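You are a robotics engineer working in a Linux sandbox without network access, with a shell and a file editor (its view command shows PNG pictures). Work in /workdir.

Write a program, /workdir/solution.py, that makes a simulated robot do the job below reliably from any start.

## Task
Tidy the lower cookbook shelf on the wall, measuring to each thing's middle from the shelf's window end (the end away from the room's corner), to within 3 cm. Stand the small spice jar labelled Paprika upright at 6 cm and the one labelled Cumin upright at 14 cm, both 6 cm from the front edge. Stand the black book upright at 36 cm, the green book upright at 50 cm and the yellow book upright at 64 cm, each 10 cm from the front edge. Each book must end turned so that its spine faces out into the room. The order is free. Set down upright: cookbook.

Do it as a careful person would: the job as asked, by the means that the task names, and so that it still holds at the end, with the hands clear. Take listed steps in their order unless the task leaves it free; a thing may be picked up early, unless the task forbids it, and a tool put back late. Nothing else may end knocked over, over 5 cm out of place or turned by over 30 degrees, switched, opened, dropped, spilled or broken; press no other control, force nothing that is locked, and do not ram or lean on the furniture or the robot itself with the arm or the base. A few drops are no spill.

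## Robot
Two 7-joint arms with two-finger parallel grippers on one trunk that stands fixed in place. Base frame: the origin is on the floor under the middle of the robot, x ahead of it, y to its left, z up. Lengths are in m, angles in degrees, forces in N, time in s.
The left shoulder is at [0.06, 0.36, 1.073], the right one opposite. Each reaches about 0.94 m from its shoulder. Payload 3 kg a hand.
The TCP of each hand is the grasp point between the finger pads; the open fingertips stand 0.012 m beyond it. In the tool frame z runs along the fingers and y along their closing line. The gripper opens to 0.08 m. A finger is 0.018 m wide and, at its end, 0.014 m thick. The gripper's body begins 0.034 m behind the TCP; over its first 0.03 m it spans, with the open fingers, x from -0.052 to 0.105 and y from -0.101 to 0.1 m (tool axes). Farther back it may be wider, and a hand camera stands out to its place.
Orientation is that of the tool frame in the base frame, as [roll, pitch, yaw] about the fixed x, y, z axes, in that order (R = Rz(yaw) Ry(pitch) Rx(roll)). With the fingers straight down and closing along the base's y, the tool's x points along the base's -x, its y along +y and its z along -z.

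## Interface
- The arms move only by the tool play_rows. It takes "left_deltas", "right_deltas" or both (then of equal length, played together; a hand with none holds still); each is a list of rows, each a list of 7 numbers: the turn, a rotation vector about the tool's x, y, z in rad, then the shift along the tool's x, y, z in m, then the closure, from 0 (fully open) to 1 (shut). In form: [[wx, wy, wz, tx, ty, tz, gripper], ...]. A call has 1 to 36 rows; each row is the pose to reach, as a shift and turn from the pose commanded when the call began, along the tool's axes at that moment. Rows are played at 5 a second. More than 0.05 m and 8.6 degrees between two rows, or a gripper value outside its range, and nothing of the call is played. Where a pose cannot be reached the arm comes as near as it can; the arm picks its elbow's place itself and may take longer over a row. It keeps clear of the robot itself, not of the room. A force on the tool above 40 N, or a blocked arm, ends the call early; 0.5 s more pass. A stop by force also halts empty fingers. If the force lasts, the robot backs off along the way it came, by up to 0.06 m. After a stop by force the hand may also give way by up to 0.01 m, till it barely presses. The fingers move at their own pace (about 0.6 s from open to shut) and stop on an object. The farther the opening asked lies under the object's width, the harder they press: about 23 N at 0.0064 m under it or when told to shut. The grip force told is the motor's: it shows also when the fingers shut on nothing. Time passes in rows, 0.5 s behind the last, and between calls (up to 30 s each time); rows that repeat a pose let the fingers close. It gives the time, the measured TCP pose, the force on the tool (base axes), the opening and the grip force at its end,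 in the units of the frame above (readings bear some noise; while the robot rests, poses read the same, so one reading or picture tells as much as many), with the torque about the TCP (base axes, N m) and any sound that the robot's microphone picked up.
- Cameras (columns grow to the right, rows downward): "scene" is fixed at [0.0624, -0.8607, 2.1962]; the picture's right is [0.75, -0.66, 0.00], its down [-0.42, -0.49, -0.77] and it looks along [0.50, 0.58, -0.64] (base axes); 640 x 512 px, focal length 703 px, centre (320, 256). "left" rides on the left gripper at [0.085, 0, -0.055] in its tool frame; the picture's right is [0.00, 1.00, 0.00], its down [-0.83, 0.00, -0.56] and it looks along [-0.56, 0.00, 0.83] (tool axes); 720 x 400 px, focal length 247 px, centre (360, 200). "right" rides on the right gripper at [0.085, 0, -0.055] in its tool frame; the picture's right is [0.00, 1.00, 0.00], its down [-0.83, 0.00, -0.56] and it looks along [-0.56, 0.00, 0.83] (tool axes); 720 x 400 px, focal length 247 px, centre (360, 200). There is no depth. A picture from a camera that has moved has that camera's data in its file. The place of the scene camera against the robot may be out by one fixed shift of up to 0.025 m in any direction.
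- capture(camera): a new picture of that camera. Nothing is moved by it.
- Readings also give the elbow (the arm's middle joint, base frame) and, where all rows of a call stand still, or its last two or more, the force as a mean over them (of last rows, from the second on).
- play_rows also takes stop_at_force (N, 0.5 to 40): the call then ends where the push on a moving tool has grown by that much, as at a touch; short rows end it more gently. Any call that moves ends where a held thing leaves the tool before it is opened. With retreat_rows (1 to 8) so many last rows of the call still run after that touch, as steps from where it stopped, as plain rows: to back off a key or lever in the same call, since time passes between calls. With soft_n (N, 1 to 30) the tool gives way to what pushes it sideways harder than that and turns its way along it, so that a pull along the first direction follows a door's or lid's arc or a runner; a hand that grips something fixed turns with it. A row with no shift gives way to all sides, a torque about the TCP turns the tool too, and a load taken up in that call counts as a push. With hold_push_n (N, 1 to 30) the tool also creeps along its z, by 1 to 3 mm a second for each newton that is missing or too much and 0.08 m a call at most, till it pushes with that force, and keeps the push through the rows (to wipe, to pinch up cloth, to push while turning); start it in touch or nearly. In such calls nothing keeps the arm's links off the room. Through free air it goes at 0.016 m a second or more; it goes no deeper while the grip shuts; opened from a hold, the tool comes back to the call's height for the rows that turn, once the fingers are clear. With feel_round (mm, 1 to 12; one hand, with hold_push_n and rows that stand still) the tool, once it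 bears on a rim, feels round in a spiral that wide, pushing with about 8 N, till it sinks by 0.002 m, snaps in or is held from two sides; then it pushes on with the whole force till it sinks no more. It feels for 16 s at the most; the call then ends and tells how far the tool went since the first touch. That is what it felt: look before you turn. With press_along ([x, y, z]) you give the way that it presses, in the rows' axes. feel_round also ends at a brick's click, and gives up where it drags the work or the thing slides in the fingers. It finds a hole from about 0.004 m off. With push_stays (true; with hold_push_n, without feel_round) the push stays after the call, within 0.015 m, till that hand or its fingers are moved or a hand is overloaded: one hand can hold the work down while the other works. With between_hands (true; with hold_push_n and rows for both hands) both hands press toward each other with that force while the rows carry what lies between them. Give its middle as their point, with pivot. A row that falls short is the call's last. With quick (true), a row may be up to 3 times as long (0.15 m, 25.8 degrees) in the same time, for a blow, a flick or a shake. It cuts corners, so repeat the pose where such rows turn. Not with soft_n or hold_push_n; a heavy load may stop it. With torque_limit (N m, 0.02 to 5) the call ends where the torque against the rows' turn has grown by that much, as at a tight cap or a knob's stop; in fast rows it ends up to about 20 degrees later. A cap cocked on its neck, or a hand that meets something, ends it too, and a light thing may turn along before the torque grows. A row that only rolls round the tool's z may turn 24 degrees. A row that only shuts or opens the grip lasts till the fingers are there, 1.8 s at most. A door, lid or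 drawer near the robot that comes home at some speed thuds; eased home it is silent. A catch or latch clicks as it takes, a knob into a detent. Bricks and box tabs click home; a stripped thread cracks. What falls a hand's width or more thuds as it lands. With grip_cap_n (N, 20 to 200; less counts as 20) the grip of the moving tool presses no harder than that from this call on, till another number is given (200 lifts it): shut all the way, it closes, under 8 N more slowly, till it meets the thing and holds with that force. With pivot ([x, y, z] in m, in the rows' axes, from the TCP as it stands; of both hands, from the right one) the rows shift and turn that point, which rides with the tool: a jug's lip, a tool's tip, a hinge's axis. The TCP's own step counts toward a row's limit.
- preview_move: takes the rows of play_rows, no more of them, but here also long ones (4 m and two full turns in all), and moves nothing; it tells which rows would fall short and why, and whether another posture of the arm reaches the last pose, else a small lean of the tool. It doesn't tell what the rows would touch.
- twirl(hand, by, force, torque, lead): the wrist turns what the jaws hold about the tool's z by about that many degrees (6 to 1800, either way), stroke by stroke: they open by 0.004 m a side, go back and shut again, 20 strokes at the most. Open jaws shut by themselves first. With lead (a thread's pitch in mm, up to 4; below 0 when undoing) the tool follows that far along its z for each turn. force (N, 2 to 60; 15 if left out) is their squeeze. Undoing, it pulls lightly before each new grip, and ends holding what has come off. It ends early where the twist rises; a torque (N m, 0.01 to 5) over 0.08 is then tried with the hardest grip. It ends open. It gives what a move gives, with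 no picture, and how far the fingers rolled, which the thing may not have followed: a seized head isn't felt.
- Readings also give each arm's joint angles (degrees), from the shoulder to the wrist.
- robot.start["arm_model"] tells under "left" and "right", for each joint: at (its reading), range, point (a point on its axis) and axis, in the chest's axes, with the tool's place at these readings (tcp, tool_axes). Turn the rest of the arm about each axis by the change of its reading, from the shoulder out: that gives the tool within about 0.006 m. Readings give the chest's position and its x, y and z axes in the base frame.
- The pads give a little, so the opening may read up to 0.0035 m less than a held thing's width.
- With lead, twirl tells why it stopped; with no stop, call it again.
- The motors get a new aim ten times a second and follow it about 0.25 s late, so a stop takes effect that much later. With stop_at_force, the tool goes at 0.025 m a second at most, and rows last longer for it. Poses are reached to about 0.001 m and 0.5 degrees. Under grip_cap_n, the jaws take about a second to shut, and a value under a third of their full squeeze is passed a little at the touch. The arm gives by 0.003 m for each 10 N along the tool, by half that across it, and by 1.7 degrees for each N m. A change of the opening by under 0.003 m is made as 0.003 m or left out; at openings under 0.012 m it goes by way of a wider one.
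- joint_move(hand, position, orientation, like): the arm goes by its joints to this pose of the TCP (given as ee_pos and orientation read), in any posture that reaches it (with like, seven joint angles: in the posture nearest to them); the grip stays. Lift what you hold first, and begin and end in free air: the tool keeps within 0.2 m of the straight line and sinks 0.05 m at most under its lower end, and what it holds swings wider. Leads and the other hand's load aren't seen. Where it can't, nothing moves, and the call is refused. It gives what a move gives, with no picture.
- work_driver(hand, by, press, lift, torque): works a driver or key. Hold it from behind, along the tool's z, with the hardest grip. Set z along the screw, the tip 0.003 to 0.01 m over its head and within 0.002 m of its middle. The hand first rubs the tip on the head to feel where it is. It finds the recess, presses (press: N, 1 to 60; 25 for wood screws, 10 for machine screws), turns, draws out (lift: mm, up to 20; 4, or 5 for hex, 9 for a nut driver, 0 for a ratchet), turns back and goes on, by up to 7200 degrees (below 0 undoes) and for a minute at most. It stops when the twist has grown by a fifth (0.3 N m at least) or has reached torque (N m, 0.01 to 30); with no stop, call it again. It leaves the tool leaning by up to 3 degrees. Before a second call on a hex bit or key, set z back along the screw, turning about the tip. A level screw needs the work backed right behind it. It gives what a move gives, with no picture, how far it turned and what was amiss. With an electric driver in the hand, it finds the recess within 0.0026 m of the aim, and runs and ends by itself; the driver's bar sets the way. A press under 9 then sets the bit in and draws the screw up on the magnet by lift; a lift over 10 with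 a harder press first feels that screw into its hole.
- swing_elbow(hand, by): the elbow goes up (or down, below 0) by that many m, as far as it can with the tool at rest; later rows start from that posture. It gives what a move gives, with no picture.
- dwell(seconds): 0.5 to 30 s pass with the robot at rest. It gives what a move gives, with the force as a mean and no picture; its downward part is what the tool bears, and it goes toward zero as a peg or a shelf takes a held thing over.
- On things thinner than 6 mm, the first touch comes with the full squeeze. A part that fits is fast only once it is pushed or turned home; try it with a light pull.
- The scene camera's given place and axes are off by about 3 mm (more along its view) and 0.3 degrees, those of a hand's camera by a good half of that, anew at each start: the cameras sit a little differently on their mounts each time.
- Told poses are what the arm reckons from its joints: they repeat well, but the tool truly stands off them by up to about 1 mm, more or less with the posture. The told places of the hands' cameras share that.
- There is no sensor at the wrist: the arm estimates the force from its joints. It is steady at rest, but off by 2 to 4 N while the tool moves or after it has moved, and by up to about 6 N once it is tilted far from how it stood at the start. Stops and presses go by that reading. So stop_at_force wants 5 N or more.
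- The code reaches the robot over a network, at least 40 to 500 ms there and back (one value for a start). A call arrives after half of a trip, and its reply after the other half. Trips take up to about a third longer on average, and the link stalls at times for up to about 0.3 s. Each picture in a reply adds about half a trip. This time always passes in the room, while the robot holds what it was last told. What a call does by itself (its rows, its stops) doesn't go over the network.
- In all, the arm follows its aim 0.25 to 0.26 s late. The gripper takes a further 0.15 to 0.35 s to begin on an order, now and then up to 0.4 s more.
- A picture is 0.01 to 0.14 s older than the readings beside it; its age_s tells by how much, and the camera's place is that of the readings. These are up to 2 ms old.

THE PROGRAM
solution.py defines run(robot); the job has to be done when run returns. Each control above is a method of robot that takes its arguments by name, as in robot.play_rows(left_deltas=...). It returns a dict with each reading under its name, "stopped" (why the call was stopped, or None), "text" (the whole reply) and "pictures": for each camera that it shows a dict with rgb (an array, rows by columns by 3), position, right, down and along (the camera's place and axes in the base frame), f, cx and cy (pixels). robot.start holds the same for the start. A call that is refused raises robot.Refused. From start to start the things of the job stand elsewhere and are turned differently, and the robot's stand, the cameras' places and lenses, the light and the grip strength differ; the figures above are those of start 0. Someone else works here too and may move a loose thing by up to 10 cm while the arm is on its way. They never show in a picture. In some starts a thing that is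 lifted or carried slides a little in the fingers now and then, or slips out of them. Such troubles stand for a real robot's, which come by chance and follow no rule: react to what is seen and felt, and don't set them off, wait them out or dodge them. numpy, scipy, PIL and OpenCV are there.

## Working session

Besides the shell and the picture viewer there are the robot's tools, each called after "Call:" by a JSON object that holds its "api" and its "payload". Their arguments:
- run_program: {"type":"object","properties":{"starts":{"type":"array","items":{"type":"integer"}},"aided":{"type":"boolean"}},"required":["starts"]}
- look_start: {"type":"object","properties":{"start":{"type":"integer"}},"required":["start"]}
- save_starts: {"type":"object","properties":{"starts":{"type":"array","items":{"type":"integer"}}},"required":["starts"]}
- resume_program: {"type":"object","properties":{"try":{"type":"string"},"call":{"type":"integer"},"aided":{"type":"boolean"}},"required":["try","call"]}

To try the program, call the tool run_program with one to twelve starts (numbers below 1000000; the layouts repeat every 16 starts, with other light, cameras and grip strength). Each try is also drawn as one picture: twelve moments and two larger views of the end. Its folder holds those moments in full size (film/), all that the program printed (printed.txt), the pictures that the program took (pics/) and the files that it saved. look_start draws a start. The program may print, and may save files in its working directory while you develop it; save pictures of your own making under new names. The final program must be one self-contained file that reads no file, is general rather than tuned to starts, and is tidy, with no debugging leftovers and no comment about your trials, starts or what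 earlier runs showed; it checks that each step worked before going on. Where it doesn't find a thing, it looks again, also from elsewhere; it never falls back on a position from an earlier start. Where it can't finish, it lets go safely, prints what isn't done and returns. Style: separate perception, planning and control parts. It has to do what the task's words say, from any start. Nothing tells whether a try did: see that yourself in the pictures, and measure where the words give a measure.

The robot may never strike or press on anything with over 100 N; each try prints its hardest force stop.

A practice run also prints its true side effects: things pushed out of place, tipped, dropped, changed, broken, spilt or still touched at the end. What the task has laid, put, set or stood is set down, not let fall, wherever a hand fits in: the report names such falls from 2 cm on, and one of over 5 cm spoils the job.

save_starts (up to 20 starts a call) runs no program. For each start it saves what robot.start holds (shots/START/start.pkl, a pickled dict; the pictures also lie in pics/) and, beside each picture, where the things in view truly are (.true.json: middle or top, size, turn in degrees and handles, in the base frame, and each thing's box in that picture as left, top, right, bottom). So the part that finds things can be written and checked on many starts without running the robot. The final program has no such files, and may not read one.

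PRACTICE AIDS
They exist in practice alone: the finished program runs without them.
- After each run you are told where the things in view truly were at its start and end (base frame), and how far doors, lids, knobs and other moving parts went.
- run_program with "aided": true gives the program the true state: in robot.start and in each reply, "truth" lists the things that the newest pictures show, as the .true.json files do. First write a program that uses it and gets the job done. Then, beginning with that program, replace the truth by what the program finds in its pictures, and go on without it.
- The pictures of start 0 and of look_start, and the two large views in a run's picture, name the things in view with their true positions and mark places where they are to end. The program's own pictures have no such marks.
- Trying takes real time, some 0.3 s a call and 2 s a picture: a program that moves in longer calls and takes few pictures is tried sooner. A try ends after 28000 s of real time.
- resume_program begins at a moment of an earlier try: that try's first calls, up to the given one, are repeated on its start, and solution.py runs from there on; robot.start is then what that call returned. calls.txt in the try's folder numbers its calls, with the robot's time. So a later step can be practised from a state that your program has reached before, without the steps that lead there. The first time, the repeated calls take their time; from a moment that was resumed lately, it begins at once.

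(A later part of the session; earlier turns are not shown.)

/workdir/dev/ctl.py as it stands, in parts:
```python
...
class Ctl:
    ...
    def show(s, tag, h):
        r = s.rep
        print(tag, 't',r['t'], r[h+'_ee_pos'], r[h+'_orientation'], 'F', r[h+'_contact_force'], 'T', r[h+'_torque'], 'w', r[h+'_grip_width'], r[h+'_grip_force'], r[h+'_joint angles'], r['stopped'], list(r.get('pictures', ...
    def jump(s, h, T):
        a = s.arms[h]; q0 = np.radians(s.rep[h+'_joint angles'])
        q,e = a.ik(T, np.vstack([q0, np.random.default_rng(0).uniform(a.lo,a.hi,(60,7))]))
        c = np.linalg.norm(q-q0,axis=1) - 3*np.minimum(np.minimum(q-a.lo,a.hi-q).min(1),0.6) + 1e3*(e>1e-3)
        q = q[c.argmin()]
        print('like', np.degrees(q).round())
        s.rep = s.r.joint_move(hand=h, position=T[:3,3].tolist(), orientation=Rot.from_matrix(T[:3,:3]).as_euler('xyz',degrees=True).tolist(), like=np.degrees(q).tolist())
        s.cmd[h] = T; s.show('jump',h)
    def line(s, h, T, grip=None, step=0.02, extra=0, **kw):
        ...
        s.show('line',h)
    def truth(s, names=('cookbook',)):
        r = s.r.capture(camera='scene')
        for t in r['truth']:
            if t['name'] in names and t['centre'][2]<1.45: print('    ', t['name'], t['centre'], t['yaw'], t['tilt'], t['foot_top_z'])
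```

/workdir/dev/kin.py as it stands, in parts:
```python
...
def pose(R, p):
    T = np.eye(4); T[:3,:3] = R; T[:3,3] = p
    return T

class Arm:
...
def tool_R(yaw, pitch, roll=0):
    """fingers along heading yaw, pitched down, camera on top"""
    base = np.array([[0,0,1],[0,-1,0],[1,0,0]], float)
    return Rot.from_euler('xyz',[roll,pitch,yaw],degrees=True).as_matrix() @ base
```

View /workdir/view/a.png

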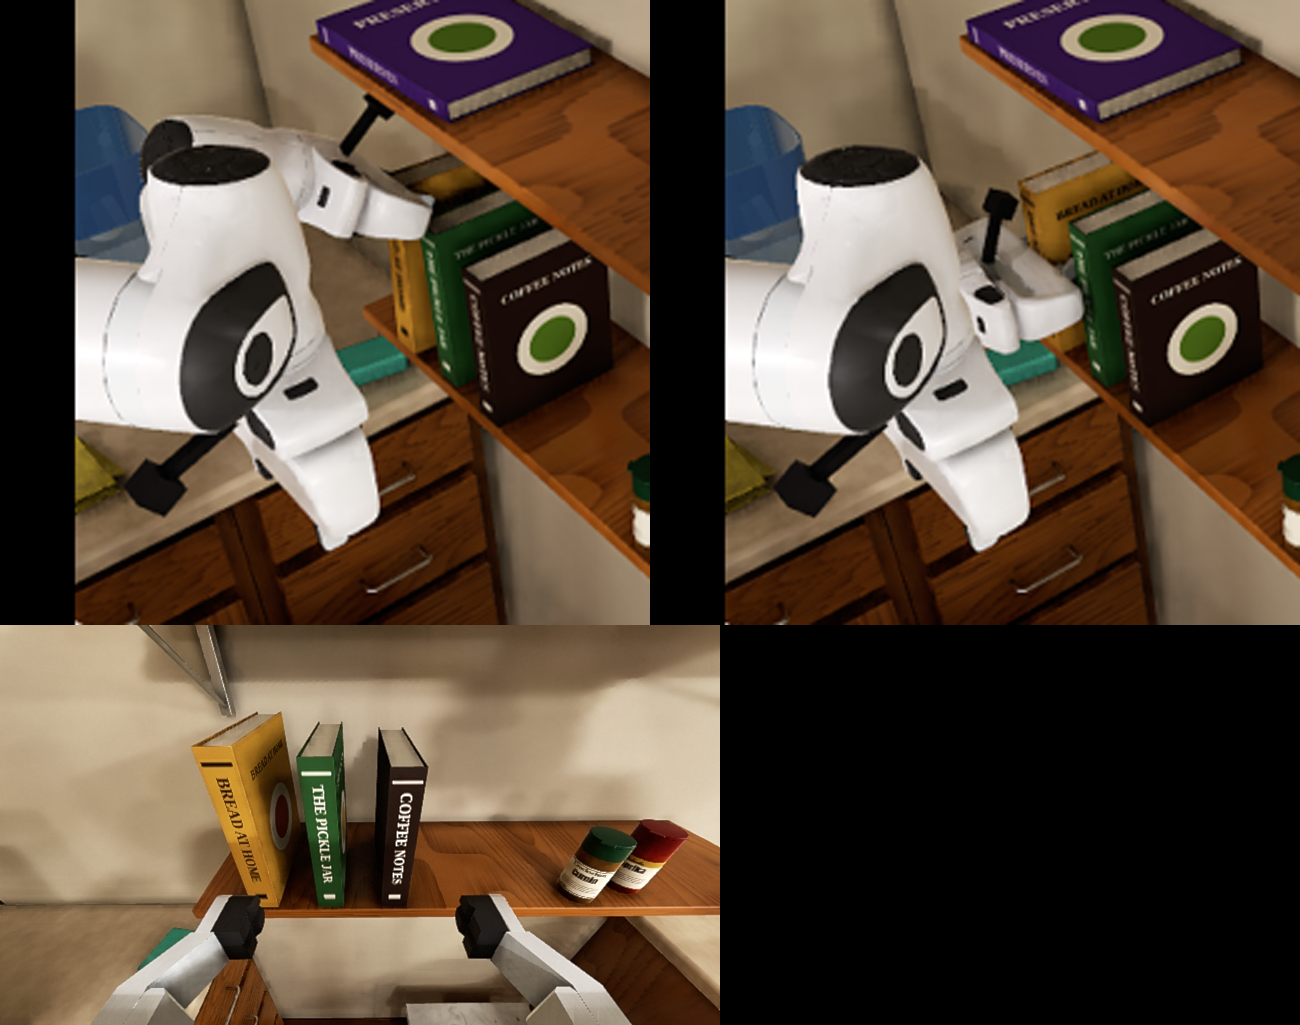

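```bash
cd /workdir; python3 - <<'EOF'
s=open('dev/ctl.py').read()
s=s.replace("print(tag, 't',r['t'], r[h+'_ee_pos'], r[h+'_orientation'], 'F', r[h+'_contact_force'], 'T', r[h+'_torque'], 'w', r[h+'_grip_width'], r[h+'_grip_force'], r[h+'_joint angles'], r['stopped'], list(r.get('pictures',{})))",
"print(tag, r[h+'_ee_pos'], 'F', r[h+'_contact_force'], 'T', r[h+'_torque'], 'w', r[h+'_grip_width'], r[h+'_grip_force'], r['stopped'] or '')")
s=s.replace("and t['centre'][2]<1.45:","and t['centre'][2]<1.45 and abs(t['centre'][1]-y)<0.04:").replace("def truth(s, names=('cookbook',)):","def truth(s, h, names=('cookbook','cumin jar','paprika jar')):\n        y = s.rep[h+'_ee_pos'][1]")
s=s.replace("r = s.r.capture(camera='scene')","r = s.r.capture(camera=h)")
open('dev/ctl.py','w').write(s)
EOF
cat > dev/e2.py <<'EOF'
def run(robot):
    c = Ctl(robot)
    o = np.array([0.63,-0.45,1.16])
    P = lambda x,y,z,p,yaw=0: pose(tool_R(yaw,p), o+[x,y,z])
    h='right'
    c.jump(h, P(-0.16,0.26,0.16,10))
    for x,y,gy in ((0.043,0.261,0.06),(0.027,0.34,0.14)):
        z,p=0.068,15
        c.line(h,P(-0.06,y,z+0.02,p),0.1); robot.capture(camera=h)
        c.line(h,P(x,y,z,p),step=0.01, extra=1)
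        c.line(h,c.cmd[h],1.0,extra=3)
        c.line(h,P(x,y,z+0.02,p),step=0.005,extra=3); c.truth(h)
        c.line(h,P(0.06,gy,z+0.02,p),step=0.015,extra=1); c.truth(h)
        c.line(h,P(0.06,gy,z-0.006,p),step=0.003,stop_at_force=6); c.truth(h)
        c.line(h,c.cmd[h],0.25,extra=3)
        c.line(h,P(-0.06,gy,z+0.02,p)); c.truth(h)
    c.line(h,P(-0.2,0.05,0.2,10))
    h='left'
    c.jump(h, P(-0.16,0.65,0.2,0))
    for y,z,d,gy,gx in ((0.603,0.10,0.035,0.36,0.02),(0.689,0.14,0.035,0.5,0.025),(0.779,0.08,0.035,0.64,0.015)):
        p=0
        print('-----',y,z,p)
        c.line(h,P(-0.06,y,z,p),0.15); robot.capture(camera=h)
        c.line(h,P(0.005+d,y,z,p),0.15,step=0.008, extra=2); c.truth(h)
        c.line(h,c.cmd[h],1.0,extra=3)
        c.line(h,P(0.005+d,y,z+0.015,p),step=0.004,extra=3); c.truth(h)
        c.line(h,P(0.005+d,y,z+0.03,p),step=0.004,extra=3); c.truth(h)
        c.line(h,P(gx+d,gy,z+0.03,p),step=0.01,extra=3); c.truth(h)
        c.line(h,P(gx+d,gy,z-0.005,p),step=0.004,stop_at_force=12); c.truth(h)
        c.line(h,c.cmd[h],0.15,extra=3)
        c.line(h,P(-0.06,gy,z,p),0.15); c.truth(h)
EOF
cat dev/kin.py dev/ctl.py dev/e2.py > solution.py
```

```text
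(no output)
```

Call:
{"api": "run_program", "payload": {"starts": [0], "aided": true}}

```text
start 0: the program ran to its end; ended at 146 s after 77 calls; force stops 0; side effects: none; picture: runs/005_start0/film.png
truly, at the start (base frame, m): paprika jar middle [0.673, -0.189, 1.209], turned -150.0 degrees; lower cookbook shelf top [0.74, -0.01, 1.16], turned 90.0 degrees; cumin jar middle [0.657, -0.11, 1.209], turned -140.0 degrees; cookbook middle [0.715, 0.153, 1.26], turned -90.0 degrees; cookbook middle [0.71, 0.239, 1.265], turned -90.0 degrees; cookbook middle [0.72, 0.329, 1.27], turned -90.0 degrees; cookbook middle [0.729, 0.297, 1.531], turned -88.0 degrees; cumin jar flip lid middle [0.656, -0.109, 1.261], turned to -0.0 degrees (shut 0.0, open 125.0); paprika jar flip lid middle [0.673, -0.188, 1.261], turned to -0.0 degrees (shut 0.0, open 125.0); woven basket middle [0.714, -0.26, 1.57], turned -90.0 degrees
truly, at the end (base frame, m): paprika jar middle [0.69, -0.391, 1.209], turned -152.0 degrees; cumin jar middle [0.693, -0.311, 1.209], turned -135.0 degrees; cookbook middle [0.73, -0.091, 1.26], turned -90.0 degrees; cookbook middle [0.73, 0.049, 1.265], turned -90.0 degrees; cookbook middle [0.735, 0.189, 1.27], turned -90.0 degrees; paprika jar flip lid middle [0.69, -0.391, 1.261], turned to -0.0 degrees (shut 0.0, open 125.0); cumin jar flip lid middle [0.692, -0.31, 1.261], turned to -0.0 degrees (shut 0.0, open 125.0); cookbook middle [0.729, 0.297, 1.531], turned -88.0 degrees; woven basket middle [0.714, -0.26, 1.57], turned -90.0 degrees
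truly, parts that move: cumin jar flip lid turns from 0 (shut) to 125 (open) degrees: -0 at the start, -0 to -0 on the way, -0 at the end; paprika jar flip lid turns from 0 (shut) to 125 (open) degrees: -0 at the start, -0 to -0 on the way, -0 at the end; waffle iron lid turns from 0 (shut) to 100 (open) degrees: -0 at the start, -0 to -0 on the way, -0 at the end
2999] F [-2.1, 0.1, -2.8] T [-0.09, -0.59, -0.1] w 0.0679 0.0 
     cookbook [0.711, 0.238, 1.265] -89.0 0 [1.16, 1.37]
line [0.6697, 0.2391, 1.3] F [-2.5, -0.6, -2.5] T [-0.05, -0.56, 0.15] w 0.0339 22.8 
line [0.6703, 0.2393, 1.3135] F [-0.4, -0.1, -9.0] T [-0.04, -0.55, -0.15] w 0.0339 23.0 
     cookbook [0.708, 0.238, 1.273] -90.0 7 [1.16, 1.386]
line [0.6703, 0.2391, 1.3292] F [-1.4, -1.7, -8.9] T [-0.01, -0.27, 0.06] w 0.0339 23.1 
     cookbook [0.707, 0.238, 1.287] -90.0 9 [1.172, 1.402]
line [0.6914, 0.0506, 1.3287] F [0.1, 0.1, -10.3] T [-0.06, -0.15, -0.04] w 0.0339 22.6 
     cookbook [0.728, 0.049, 1.287] -90.0 9 [1.171, 1.402]
line [0.6899, 0.05, 1.3158] F [-1.0, -0.4, -6.6] T [-0.09, -0.36, -0.04] w 0.0339 22.4 stopped in row 7 (left hand): the force on the tool changed by as much as was asked; the commanded pose now lies on the row's line, as far along as the tool got
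     cookbook [0.727, 0.049, 1.274] -90.0 8 [1.16, 1.389]
line [0.6904, 0.0498, 1.3154] F [-3.8, -2.6, -1.5] T [-0.02, -0.53, 0.06] w 0.0679 0.1 
line [0.5709, 0.0498, 1.3008] F [-0.7, -1.8, -2.2] T [-0.02, -0.56, 0.1] w 0.0679 0.0 
     cookbook [0.73, 0.049, 1.265] -90.0 0 [1.16, 1.37]
----- 0.779 0.08 0
line [0.5691, 0.3286, 1.2405] F [0.1, -0.3, -2.1] T [-0.1, -0.57, -0.01] w 0.0679 0.1 
line [0.6693, 0.3293, 1.2397] F [-0.6, -1.1, -2.0] T [-0.06, -0.58, 0.01] w 0.0679 0.1 
     cookbook [0.722, 0.328, 1.27] -89.0 0 [1.16, 1.38]
line [0.6692, 0.3291, 1.2397] F [-1.0, -0.7, -2.1] T [-0.15, -0.56, -0.06] w 0.0363 22.9 
line [0.6697, 0.3294, 1.2549] F [0.2, -1.0, -8.6] T [0.06, -0.3, -0.11] w 0.0359 22.9 
     cookbook [0.725, 0.328, 1.279] -90.0 6 [1.16, 1.398]
line [0.6703, 0.3295, 1.2685] F [-0.4, 0.8, -12.2] T [-0.07, -0.1, -0.31] w 0.0359 23.0 
     cookbook [0.729, 0.328, 1.286] -90.0 13 [1.16, 1.412]
line [0.6801, 0.1909, 1.2693] F [-1.4, 1.6, -6.2] T [0.08, -0.79, 0.16] w 0.0359 23.2 
     cookbook [0.74, 0.19, 1.286] -90.0 13 [1.16, 1.412]
line [0.6787, 0.1898, 1.2402] F [-2.0, -1.4, -3.6] T [0.05, -0.53, 0.1] w 0.0359 23.2 stopped in row 9 (left hand): the force on the tool changed by as much as was asked; the commanded pose now lies on the row's line, as far along as the tool got
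     cookbook [0.735, 0.189, 1.27] -90.0 0 [1.16, 1.38]
line [0.6793, 0.1904, 1.2403] F [-0.5, -0.8, -2.8] T [-0.02, -0.74, -0.04] w 0.0679 0.1 
line [0.5711, 0.1903, 1.2404] F [0.4, -0.3, -1.9] T [-0.06, -0.54, -0.08] w 0.0679 0.2 
     cookbook [0.735, 0.189, 1.27] -90.0 0 [1.16, 1.38]
```

```bash
cd /workdir; cat runs/005_start0/printed.txt | head -75
```

```text
like [ 35. -47.  -8. 147. -94.  30. -87.]
jump [0.4701, -0.1905, 1.3194] F [-3.1, 0.2, 3.6] T [-0.08, 0.18, -0.13] w 0.08 0.1 
line [0.5698, -0.189, 1.2479] F [-6.1, -0.3, 3.8] T [0.06, 0.03, -0.22] w 0.0722 0.1 
line [0.6729, -0.1888, 1.2279] F [-3.8, -1.4, 4.6] T [-0.2, 0.33, -0.11] w 0.0722 0.0 
line [0.6727, -0.1889, 1.2277] F [-3.8, -1.6, 4.4] T [-0.2, 0.32, -0.13] w 0.0433 22.6 
line [0.6727, -0.1889, 1.2479] F [-3.8, 0.5, 2.6] T [0.05, 0.26, -0.28] w 0.0433 22.7 
     paprika jar [0.673, -0.19, 1.229] -150.0 0 [1.18, 1.278]
line [0.6905, -0.3901, 1.2476] F [-4.0, 1.5, 2.6] T [0.0, 0.4, -0.3] w 0.0433 22.8 
     paprika jar [0.691, -0.391, 1.229] -152.0 0 [1.18, 1.278]
line [0.6903, -0.3904, 1.228] F [-4.3, 0.8, 5.4] T [0.06, 0.42, -0.13] w 0.0433 23.0 stopped in row 9 (right hand): the force on the tool changed by as much as was asked; the commanded pose now lies on the row's line, as far along as the tool got
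     paprika jar [0.69, -0.391, 1.209] -152.0 0 [1.16, 1.258]
line [0.6903, -0.3903, 1.2281] F [-4.2, 1.3, 5.6] T [0.08, 0.44, -0.14] w 0.0601 0.0 
line [0.5699, -0.3898, 1.2479] F [-2.8, 0.7, 3.6] T [0.11, 0.29, -0.17] w 0.0601 0.1 
     paprika jar [0.69, -0.391, 1.209] -152.0 0 [1.16, 1.258]
line [0.5695, -0.1098, 1.2489] F [-2.8, -0.1, 3.7] T [0.02, 0.03, -0.14] w 0.0722 0.1 
line [0.6569, -0.1092, 1.2284] F [-5.0, 1.2, 3.8] T [-0.06, 0.2, -0.23] w 0.0722 0.2 
line [0.6569, -0.1094, 1.2285] F [-5.1, 1.2, 3.8] T [-0.03, 0.19, -0.24] w 0.0433 22.6 
line [0.6567, -0.1095, 1.2488] F [-4.5, -0.2, 1.8] T [0.11, 0.25, -0.19] w 0.0433 23.2 
     cumin jar [0.66, -0.111, 1.229] -135.0 0 [1.18, 1.278]
line [0.6895, -0.3099, 1.248] F [-2.3, 1.2, 3.1] T [0.0, 0.37, 0.01] w 0.0433 23.3 
     cumin jar [0.692, -0.311, 1.229] -135.0 0 [1.18, 1.278]
line [0.6896, -0.3098, 1.2288] F [-3.0, 0.4, 4.2] T [-0.07, 0.19, 0.03] w 0.0433 23.1 stopped in row 9 (right hand): the force on the tool changed by as much as was asked; the commanded pose now lies on the row's line, as far along as the tool got
     cumin jar [0.693, -0.311, 1.209] -135.0 0 [1.16, 1.258]
line [0.6896, -0.3099, 1.2288] F [-3.3, 0.1, 4.0] T [-0.09, 0.2, 0.04] w 0.0601 0.1 
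line [0.5706, -0.3097, 1.2467] F [-2.8, 1.5, 4.8] T [-0.02, 0.4, -0.26] w 0.0601 0.1 
     cumin jar [0.693, -0.311, 1.209] -135.0 0 [1.16, 1.258]
line [0.4298, -0.3987, 1.3593] F [-2.5, 0.1, 4.9] T [0.06, 0.5, -0.33] w 0.0601 0.1 
like [  15.  -47.    3.  143. -107.   18.  -70.]
jump [0.4701, 0.1997, 1.3601] F [-0.3, 0.7, -1.9] T [0.0, -0.48, -0.08] w 0.08 0.0 
----- 0.603 0.1 0
line [0.5702, 0.1527, 1.26] F [-1.1, -0.1, -1.1] T [-0.16, -0.45, -0.08] w 0.0679 0.2 
line [0.6702, 0.1529, 1.2597] F [-2.7, 0.8, -1.7] T [-0.1, -0.43, -0.01] w 0.0679 0.2 
     cookbook [0.715, 0.153, 1.26] -90.0 0 [1.16, 1.36]
line [0.6702, 0.1532, 1.2598] F [-2.0, 1.6, -2.1] T [-0.17, -0.74, -0.06] w 0.0359 23.0 
line [0.6704, 0.1527, 1.2733] F [-1.6, 0.6, -10.3] T [-0.04, -0.33, -0.24] w 0.0359 22.8 
     cookbook [0.717, 0.152, 1.269] -90.0 5 [1.163, 1.375]
line [0.6706, 0.1531, 1.2897] F [0.1, -0.1, -10.1] T [-0.08, -0.09, -0.16] w 0.0359 22.8 
     cookbook [0.717, 0.152, 1.286] -90.0 4 [1.18, 1.391]
line [0.6855, -0.0901, 1.2894] F [-1.1, 1.1, -12.7] T [0.02, -0.29, -0.14] w 0.0359 23.0 
     cookbook [0.731, -0.091, 1.286] -90.0 4 [1.18, 1.392]
line [0.6843, -0.0901, 1.2607] F [-0.8, -1.0, -5.7] T [-0.23, -0.67, -0.11] w 0.0359 22.9 stopped in row 9 (left hand): the force on the tool changed by as much as was asked; the commanded pose now lies on the row's line, as far along as the tool got
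     cookbook [0.731, -0.091, 1.26] -90.0 0 [1.16, 1.361]
line [0.6844, -0.0899, 1.2607] F [0.8, 0.2, -3.1] T [-0.06, -0.72, -0.08] w 0.0679 0.2 
line [0.571, -0.0904, 1.2604] F [0.1, -2.5, -2.4] T [-0.04, -0.53, 0.25] w 0.0679 0.1 
     cookbook [0.73, -0.091, 1.26] -90.0 0 [1.16, 1.36]
----- 0.689 0.14 0
line [0.57, 0.2379, 1.3002] F [-0.6, -0.8, -0.8] T [0.03, -0.49, 0.0] w 0.0679 0.0 
line [0.6698, 0.2391, 1.2999] F [-2.1, 0.1, -2.8] T [-0.09, -0.59, -0.1] w 0.0679 0.0 
     cookbook [0.711, 0.238, 1.265] -89.0 0 [1.16, 1.37]
line [0.6697, 0.2391, 1.3] F [-2.5, -0.6, -2.5] T [-0.05, -0.56, 0.15] w 0.0339 22.8 
line [0.6703, 0.2393, 1.3135] F [-0.4, -0.1, -9.0] T [-0.04, -0.55, -0.15] w 0.0339 23.0 
     cookbook [0.708, 0.238, 1.273] -90.0 7 [1.16, 1.386]
line [0.6703, 0.2391, 1.3292] F [-1.4, -1.7, -8.9] T [-0.01, -0.27, 0.06] w 0.0339 23.1 
     cookbook [0.707, 0.238, 1.287] -90.0 9 [1.172, 1.402]
line [0.6914, 0.0506, 1.3287] F [0.1, 0.1, -10.3] T [-0.06, -0.15, -0.04] w 0.0339 22.6 
     cookbook [0.728, 0.049, 1.287] -90.0 9 [1.171, 1.402]
line [0.6899, 0.05, 1.3158] F [-1.0, -0.4, -6.6] T [-0.09, -0.36, -0.04] w 0.0339 22.4 stopped in row 7 (left hand): the force on the tool changed by as much as was asked; the commanded pose now lies on the row's line, as far along as the tool got
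     cookbook [0.727, 0.049, 1.274] -90.0 8 [1.16, 1.389]
line [0.6904, 0.0498, 1.3154] F [-3.8, -2.6, -1.5] T [-0.02, -0.53, 0.06] w 0.0679 0.1 
line [0.5709, 0.0498, 1.3008] F [-0.7, -1.8, -2.2] T [-0.02, -0.56, 0.1] w 0.0679 0.0 
     cookbook [0.73, 0.049, 1.265] -90.0 0 [1.16, 1.37]
----- 0.779 0.08 0
line [0.5691, 0.3286, 1.2405] F [0.1, -0.3, -2.1] T [-0.1, -0.57, -0.01] w 0.0679 0.1 
line [0.6693, 0.3293, 1.2397] F [-0.6, -1.1, -2.0] T [-0.06, -0.58, 0.01] w 0.0679 0.1 
     cookbook [0.722, 0.328, 1.27] -89.0 0 [1.16, 1.38]
line [0.6692, 0.3291, 1.2397] F [-1.0, -0.7, -2.1] T [-0.15, -0.56, -0.06] w 0.0363 22.9 
line [0.6697, 0.3294, 1.2549] F [0.2, -1.0, -8.6] T [0.06, -0.3, -0.11] w 0.0359 22.9 
     cookbook [0.725, 0.328, 1.279] -90.0 6 [1.16, 1.398]
line [0.6703, 0.3295, 1.2685] F [-0.4, 0.8, -12.2] T [-0.07, -0.1, -0.31] w 0.0359 23.0 
     cookbook [0.729, 0.328, 1.286] -90.0 13 [1.16, 1.412]
line [0.6801, 0.1909, 1.2693] F [-1.4, 1.6, -6.2] T [0.08, -0.79, 0.16] w 0.0359 23.2 
     cookbook [0.74, 0.19, 1.286] -90.0 13 [1.16, 1.412]
line [0.6787, 0.1898, 1.2402] F [-2.0, -1.4, -3.6] T [0.05, -0.53, 0.1] w 0.0359 23.2 stopped in row 9 (left hand): the force on the tool changed by as much as was asked; the commanded pose now lies on the row's line, as far along as the tool got
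```

```bash
cd /workdir; mkdir -p src; cat > src/a_model.py <<'EOF'
"""Tidy the lower cookbook shelf: two spice jars and three books go to their places.

Things are described in the shelf frame: its origin is the corner of the shelf's top at the
window end of the front edge, x runs to the wall, y along the shelf and z up.
"""
import itertools
from dataclasses import dataclass, replace

import cv2
import numpy as np
from scipy.spatial.transform import Rotation

# ======================================================================================
# The job and the room (metres)
# ======================================================================================

SHELF_DEPTH, SHELF_LENGTH, SHELF_THICKNESS = 0.22, 0.88, 0.022
SHELF_HEIGHT = 1.16      # of the lower shelf's top above the floor
SHELF_SPACING = 0.36     # from the lower shelf's top to the upper one's
HANDS = ("left", "right")


@dataclass(frozen=True, eq=False)
class Thing:
    """A jar or a book. Its frame sits in its middle, z up; a book's spine faces along -x."""
    name: str
    is_jar: bool
    size: tuple
    colour: str
    goal: tuple              # (from the front edge, from the window end)
    pose: np.ndarray = None

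    @property
    def half(self):
        return np.array(self.size) / 2

    def at(self, pose):
        return replace(self, pose=pose)

    def standing(self, x, y, yaw=0.0):
        """The pose of this thing when it stands on the shelf at that place."""
        return transform((x, y, self.half[2]), turn(yaw=yaw))


THINGS = (
    Thing("paprika jar", True, (0.044, 0.044, 0.104), "red", (0.06, 0.06)),
    Thing("cumin jar", True, (0.044, 0.044, 0.104), "green", (0.06, 0.14)),
    Thing("black book", False, (0.16, 0.036, 0.20), "black", (0.10, 0.36)),
    Thing("green book", False, (0.15, 0.034, 0.21), "green", (0.10, 0.50)),
    Thing("yellow book", False, (0.17, 0.036, 0.22), "yellow", (0.10, 0.64)),
)


# ======================================================================================
# Geometry
# ======================================================================================

def turn(roll=0.0, pitch=0.0, yaw=0.0):
    return Rotation.from_euler("xyz", (roll, pitch, yaw), degrees=True).as_matrix()


def transform(position=(0, 0, 0), rotation=np.eye(3)):
    pose = np.eye(4)
    pose[:3, :3], pose[:3, 3] = rotation, position
    return pose


def shifted(pose, by):
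    return transform(by) @ pose


def apply(pose, points):
    """Points (..., n, 3) carried by one pose or by a stack of poses."""
    return points @ np.swapaxes(pose[..., :3, :3], -1, -2) + pose[..., None, :3, 3]


def unit(vectors):
    return vectors / np.maximum(np.linalg.norm(vectors, axis=-1, keepdims=True), 1e-12)


def heading(pose):
    return np.degrees(np.arctan2(pose[1, 0], pose[0, 0]))


def tilt(pose):
    return np.degrees(np.arccos(np.clip(pose[2, 2], -1, 1)))


def grid(*axes):
    return np.stack(np.meshgrid(*axes, indexing="ij"), -1).reshape(-1, len(axes))


def interpolate(waypoints, step, angle_step):
    """Poses along straight lines through the waypoints, the first waypoint included."""
    poses = [waypoints[0]]
    for a, b in zip(waypoints, waypoints[1:]):
        shift = b[:3, 3] - a[:3, 3]
        spin = Rotation.from_matrix(b[:3, :3] @ a[:3, :3].T).as_rotvec()
        count = max(1.0, np.linalg.norm(shift) / step, np.degrees(np.linalg.norm(spin)) / angle_step)
        shares = np.linspace(0, 1, int(np.ceil(count - 1e-6)) + 1)[1:]
        rotations = Rotation.from_rotvec(shares[:, None] * spin).as_matrix() @ a[:3, :3]
        poses += [transform(a[:3, 3] + s * shift, r) for s, r in zip(shares, rotations)]
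    return np.array(poses)


def box_surface(low, high, spacing):
    """Points all over the surface of a box."""
    low, high = np.array(low, float), np.array(high, float)
    counts = np.ceil((high - low) / spacing).astype(int) + 1
    points = grid(*(np.linspace(a, b, n) for a, b, n in zip(low, high, counts)))
    return points[(np.isclose(points, low) | np.isclose(points, high)).any(1)]


EOF
cat > dev/spheres.py <<'EOF'
import sys,pickle,json; sys.path[:0]=['dev','src']
from a_model import *
from kin import Arm
def spheres(a):
    S,A,E,W,F=a.point[1],a.point[2],a.point[3],a.point[4],a.point[6]
    up=unit(A-S); fore=a.axis[4]*np.sign(a.axis[4]@(W-E)); z=a.tool[:3,2]; x=a.tool[:3,0]
    side=a.axis[5]
    L=[(0,S+s*0.065*a.axis[1],0.065) for s in (-1,1)]
    L+=[(1,S+d*up,0.065) for d in (0.1,0.18,0.26)]
    L+=[(2,E+s*0.055*a.axis[3],0.062) for s in (-1,1)]
    L+=[(3,W-d*fore,0.062) for d in (0.32,0.26,0.20)]
    L+=[(4,W-d*fore+o*side,r) for d,o,r in ((0.14,0.05,0.045),(0.075,0.075,0.045),(0,0.075,0.055))]
    L+=[(5,W,0.055)]+[(5,F-d*z,0.05) for d in (0.135,0.09,0.04)]
    L+=[(6,F-0.025*z+0.06*unit(x-a.tool[:3,1]*s),0.03) for s in (1,)]
    return L
ims=[]
for i in (0,10,5,15):
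    s=pickle.load(open(f'shots/{i}/start.pkl','rb')); p=s['pictures']['scene']; im=p['rgb'][:,:,::-1].copy()
    for h in HANDS:
        a=Arm(s['arm_model'][h], np.array(s['chest position']), s['chest axes'])
        for k,c,r in spheres(a):
            d=c-p['position']; zz=d@p['along']
            cv2.circle(im,(int(p['cx']+p['f']*(d@p['right'])/zz),int(p['cy']+p['f']*(d@p['down'])/zz)),int(p['f']*r/zz),[(255,0,0),(0,255,0),(0,0,255),(255,255,0),(255,0,255),(0,160,255),(0,255,255)][k],1)
        pts=np.vstack([box_surface((-0.032,-0.102,-0.1),(0.032,0.102,-0.034),0.035),box_surface((0.07,-0.018,-0.085),(0.108,0.018,-0.045),0.05)])
        for c in apply(a.tool,pts):
            d=c-p['position']; zz=d@p['along']
            cv2.circle(im,(int(p['cx']+p['f']*(d@p['right'])/zz),int(p['cy']+p['f']*(d@p['down'])/zz)),1,(0,0,255),-1)
    ims.append(im)
cv2.imwrite('view/a.png',np.vstack([np.hstack(ims[:2]),np.hstack(ims[2:])]))
EOF
python3 dev/spheres.py
```

```text
(no output)
```

View /workdir/view/a.png

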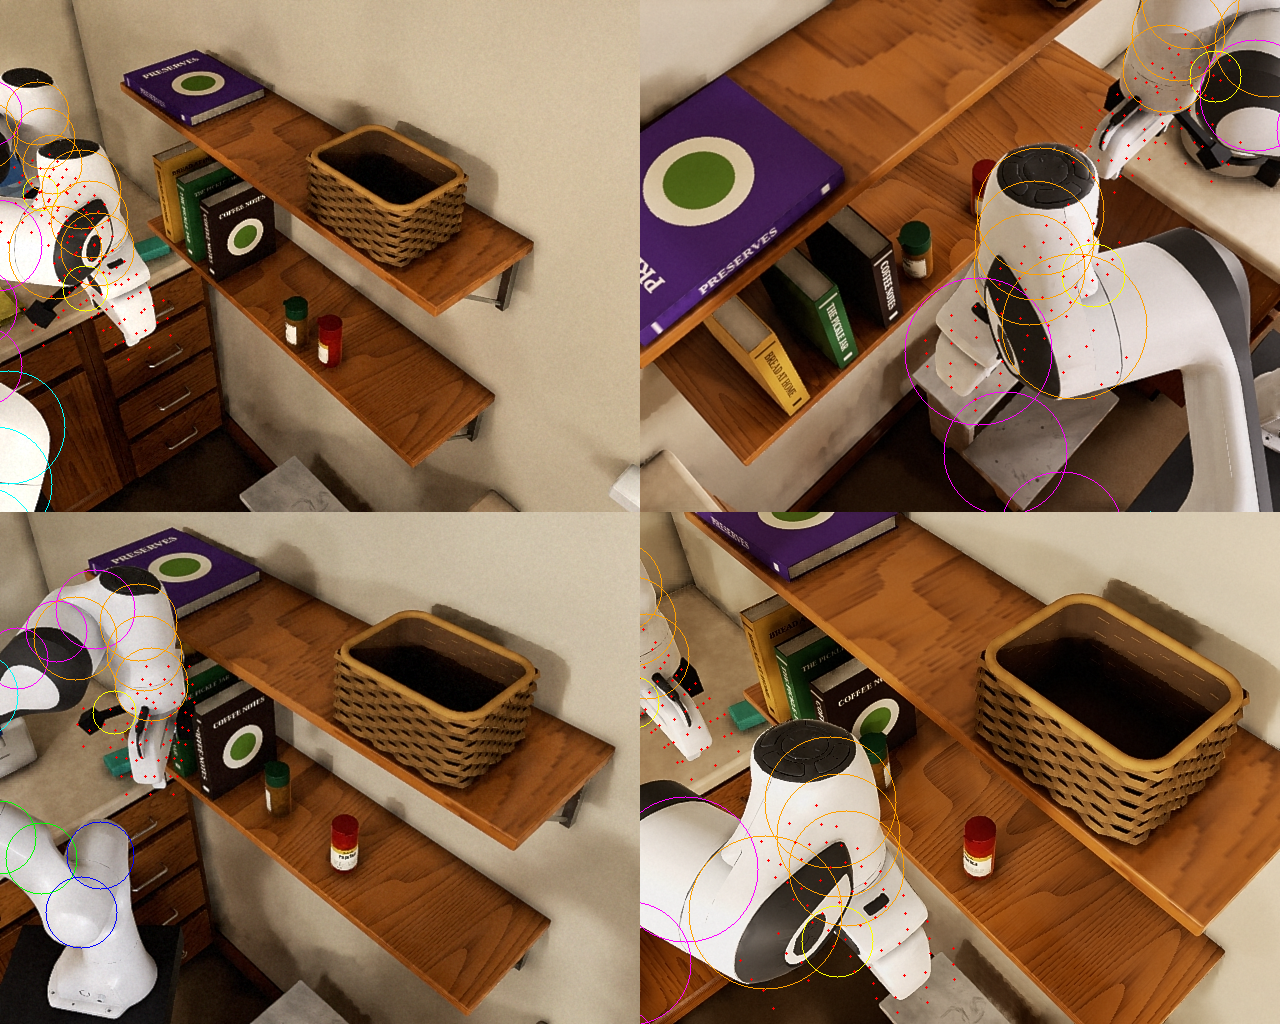

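```bash
cd /workdir; cat > dev/common.py <<'EOF'
import sys,pickle,json,glob,os; sys.path[:0]=['/workdir/dev','/workdir/src']
import numpy as np, cv2
from a_model import transform, turn, apply
SH={0:(0.74,-0.01,0),1:(0.79,0.04,0),2:(0.74,-0.01,0),3:(0.69,-0.01,0),4:(0.74,-0.01,0),5:(0.4596,0.4455,45),6:(0.64,-0.01,0),7:(0.74,0.09,0),8:(0.79,0.04,0),9:(0.84,-0.01,0),10:(0.69,-0.01,0),11:(0.74,0.09,0),12:(0.84,-0.01,0),13:(0.64,-0.01,0),14:(0.74,-0.01,0),15:(0.74,-0.01,0)}
def true_shelf(i):
    x,y,a=SH[i%16]; return transform((x,y,1.16),turn(yaw=a))@transform((-0.11,-0.44,0))
def load(i): return pickle.load(open(f'/workdir/shots/{i}/start.pkl','rb'))
def proj(p,X):
    d=X-p['position']; z=d@p['along']
    return np.stack([p['cx']+p['f']*(d@p['right'])/z,p['cy']+p['f']*(d@p['down'])/z],-1),z
def draw_box(im,p,S,lo,hi,col,k=1):
    import itertools
    C=np.array(list(itertools.product(*zip(lo,hi))))
    for i in range(8):
        for j in range(i):
            if bin(i^j).count('1')==1:
                uv,z=proj(p,apply(S,np.linspace(C[i],C[j],40))); uv=(uv[z>0.03]+0.5)*k-0.5
                if len(uv)>1: cv2.polylines(im,[np.round(np.clip(uv,-5000,5000)*16).astype(np.int32)],False,col,1,cv2.LINE_AA,4)
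EOF
cat > dev/t2.py <<'EOF'
from common import *
def one(i,c):
    p=load(i)['pictures'][c]; im=p['rgb'][:,:,::-1].copy(); S=true_shelf(i)
    draw_box(im,p,S,(0,0,-0.022),(0.22,0.88,0),(0,255,0)); draw_box(im,p,S,(0,0,0.338),(0.22,0.88,0.36),(0,255,0))
    draw_box(im,p,S,(-1.0,1.1,-0.26),(0.22,1.5,0.3),(0,0,255)); draw_box(im,p,S,(-0.42,-0.9,-0.26),(0.22,0.0,-0.1),(255,0,0))
    for y in (0.06,0.82): draw_box(im,p,S,(0.04,y-0.015,0.19),(0.22,y+0.015,0.338),(255,0,255))
    return im
top=np.hstack([one(21,'scene'),one(22,'scene')]); mid=np.hstack([one(69,'scene'),one(6,'scene')])
bot=np.hstack([one(7,'left')[:,80:],one(5,'right')[:,:640]])
cv2.imwrite('view/a.png',np.vstack([top,mid,bot]))
EOF
python3 dev/t2.py
```

```text
(no output)
```

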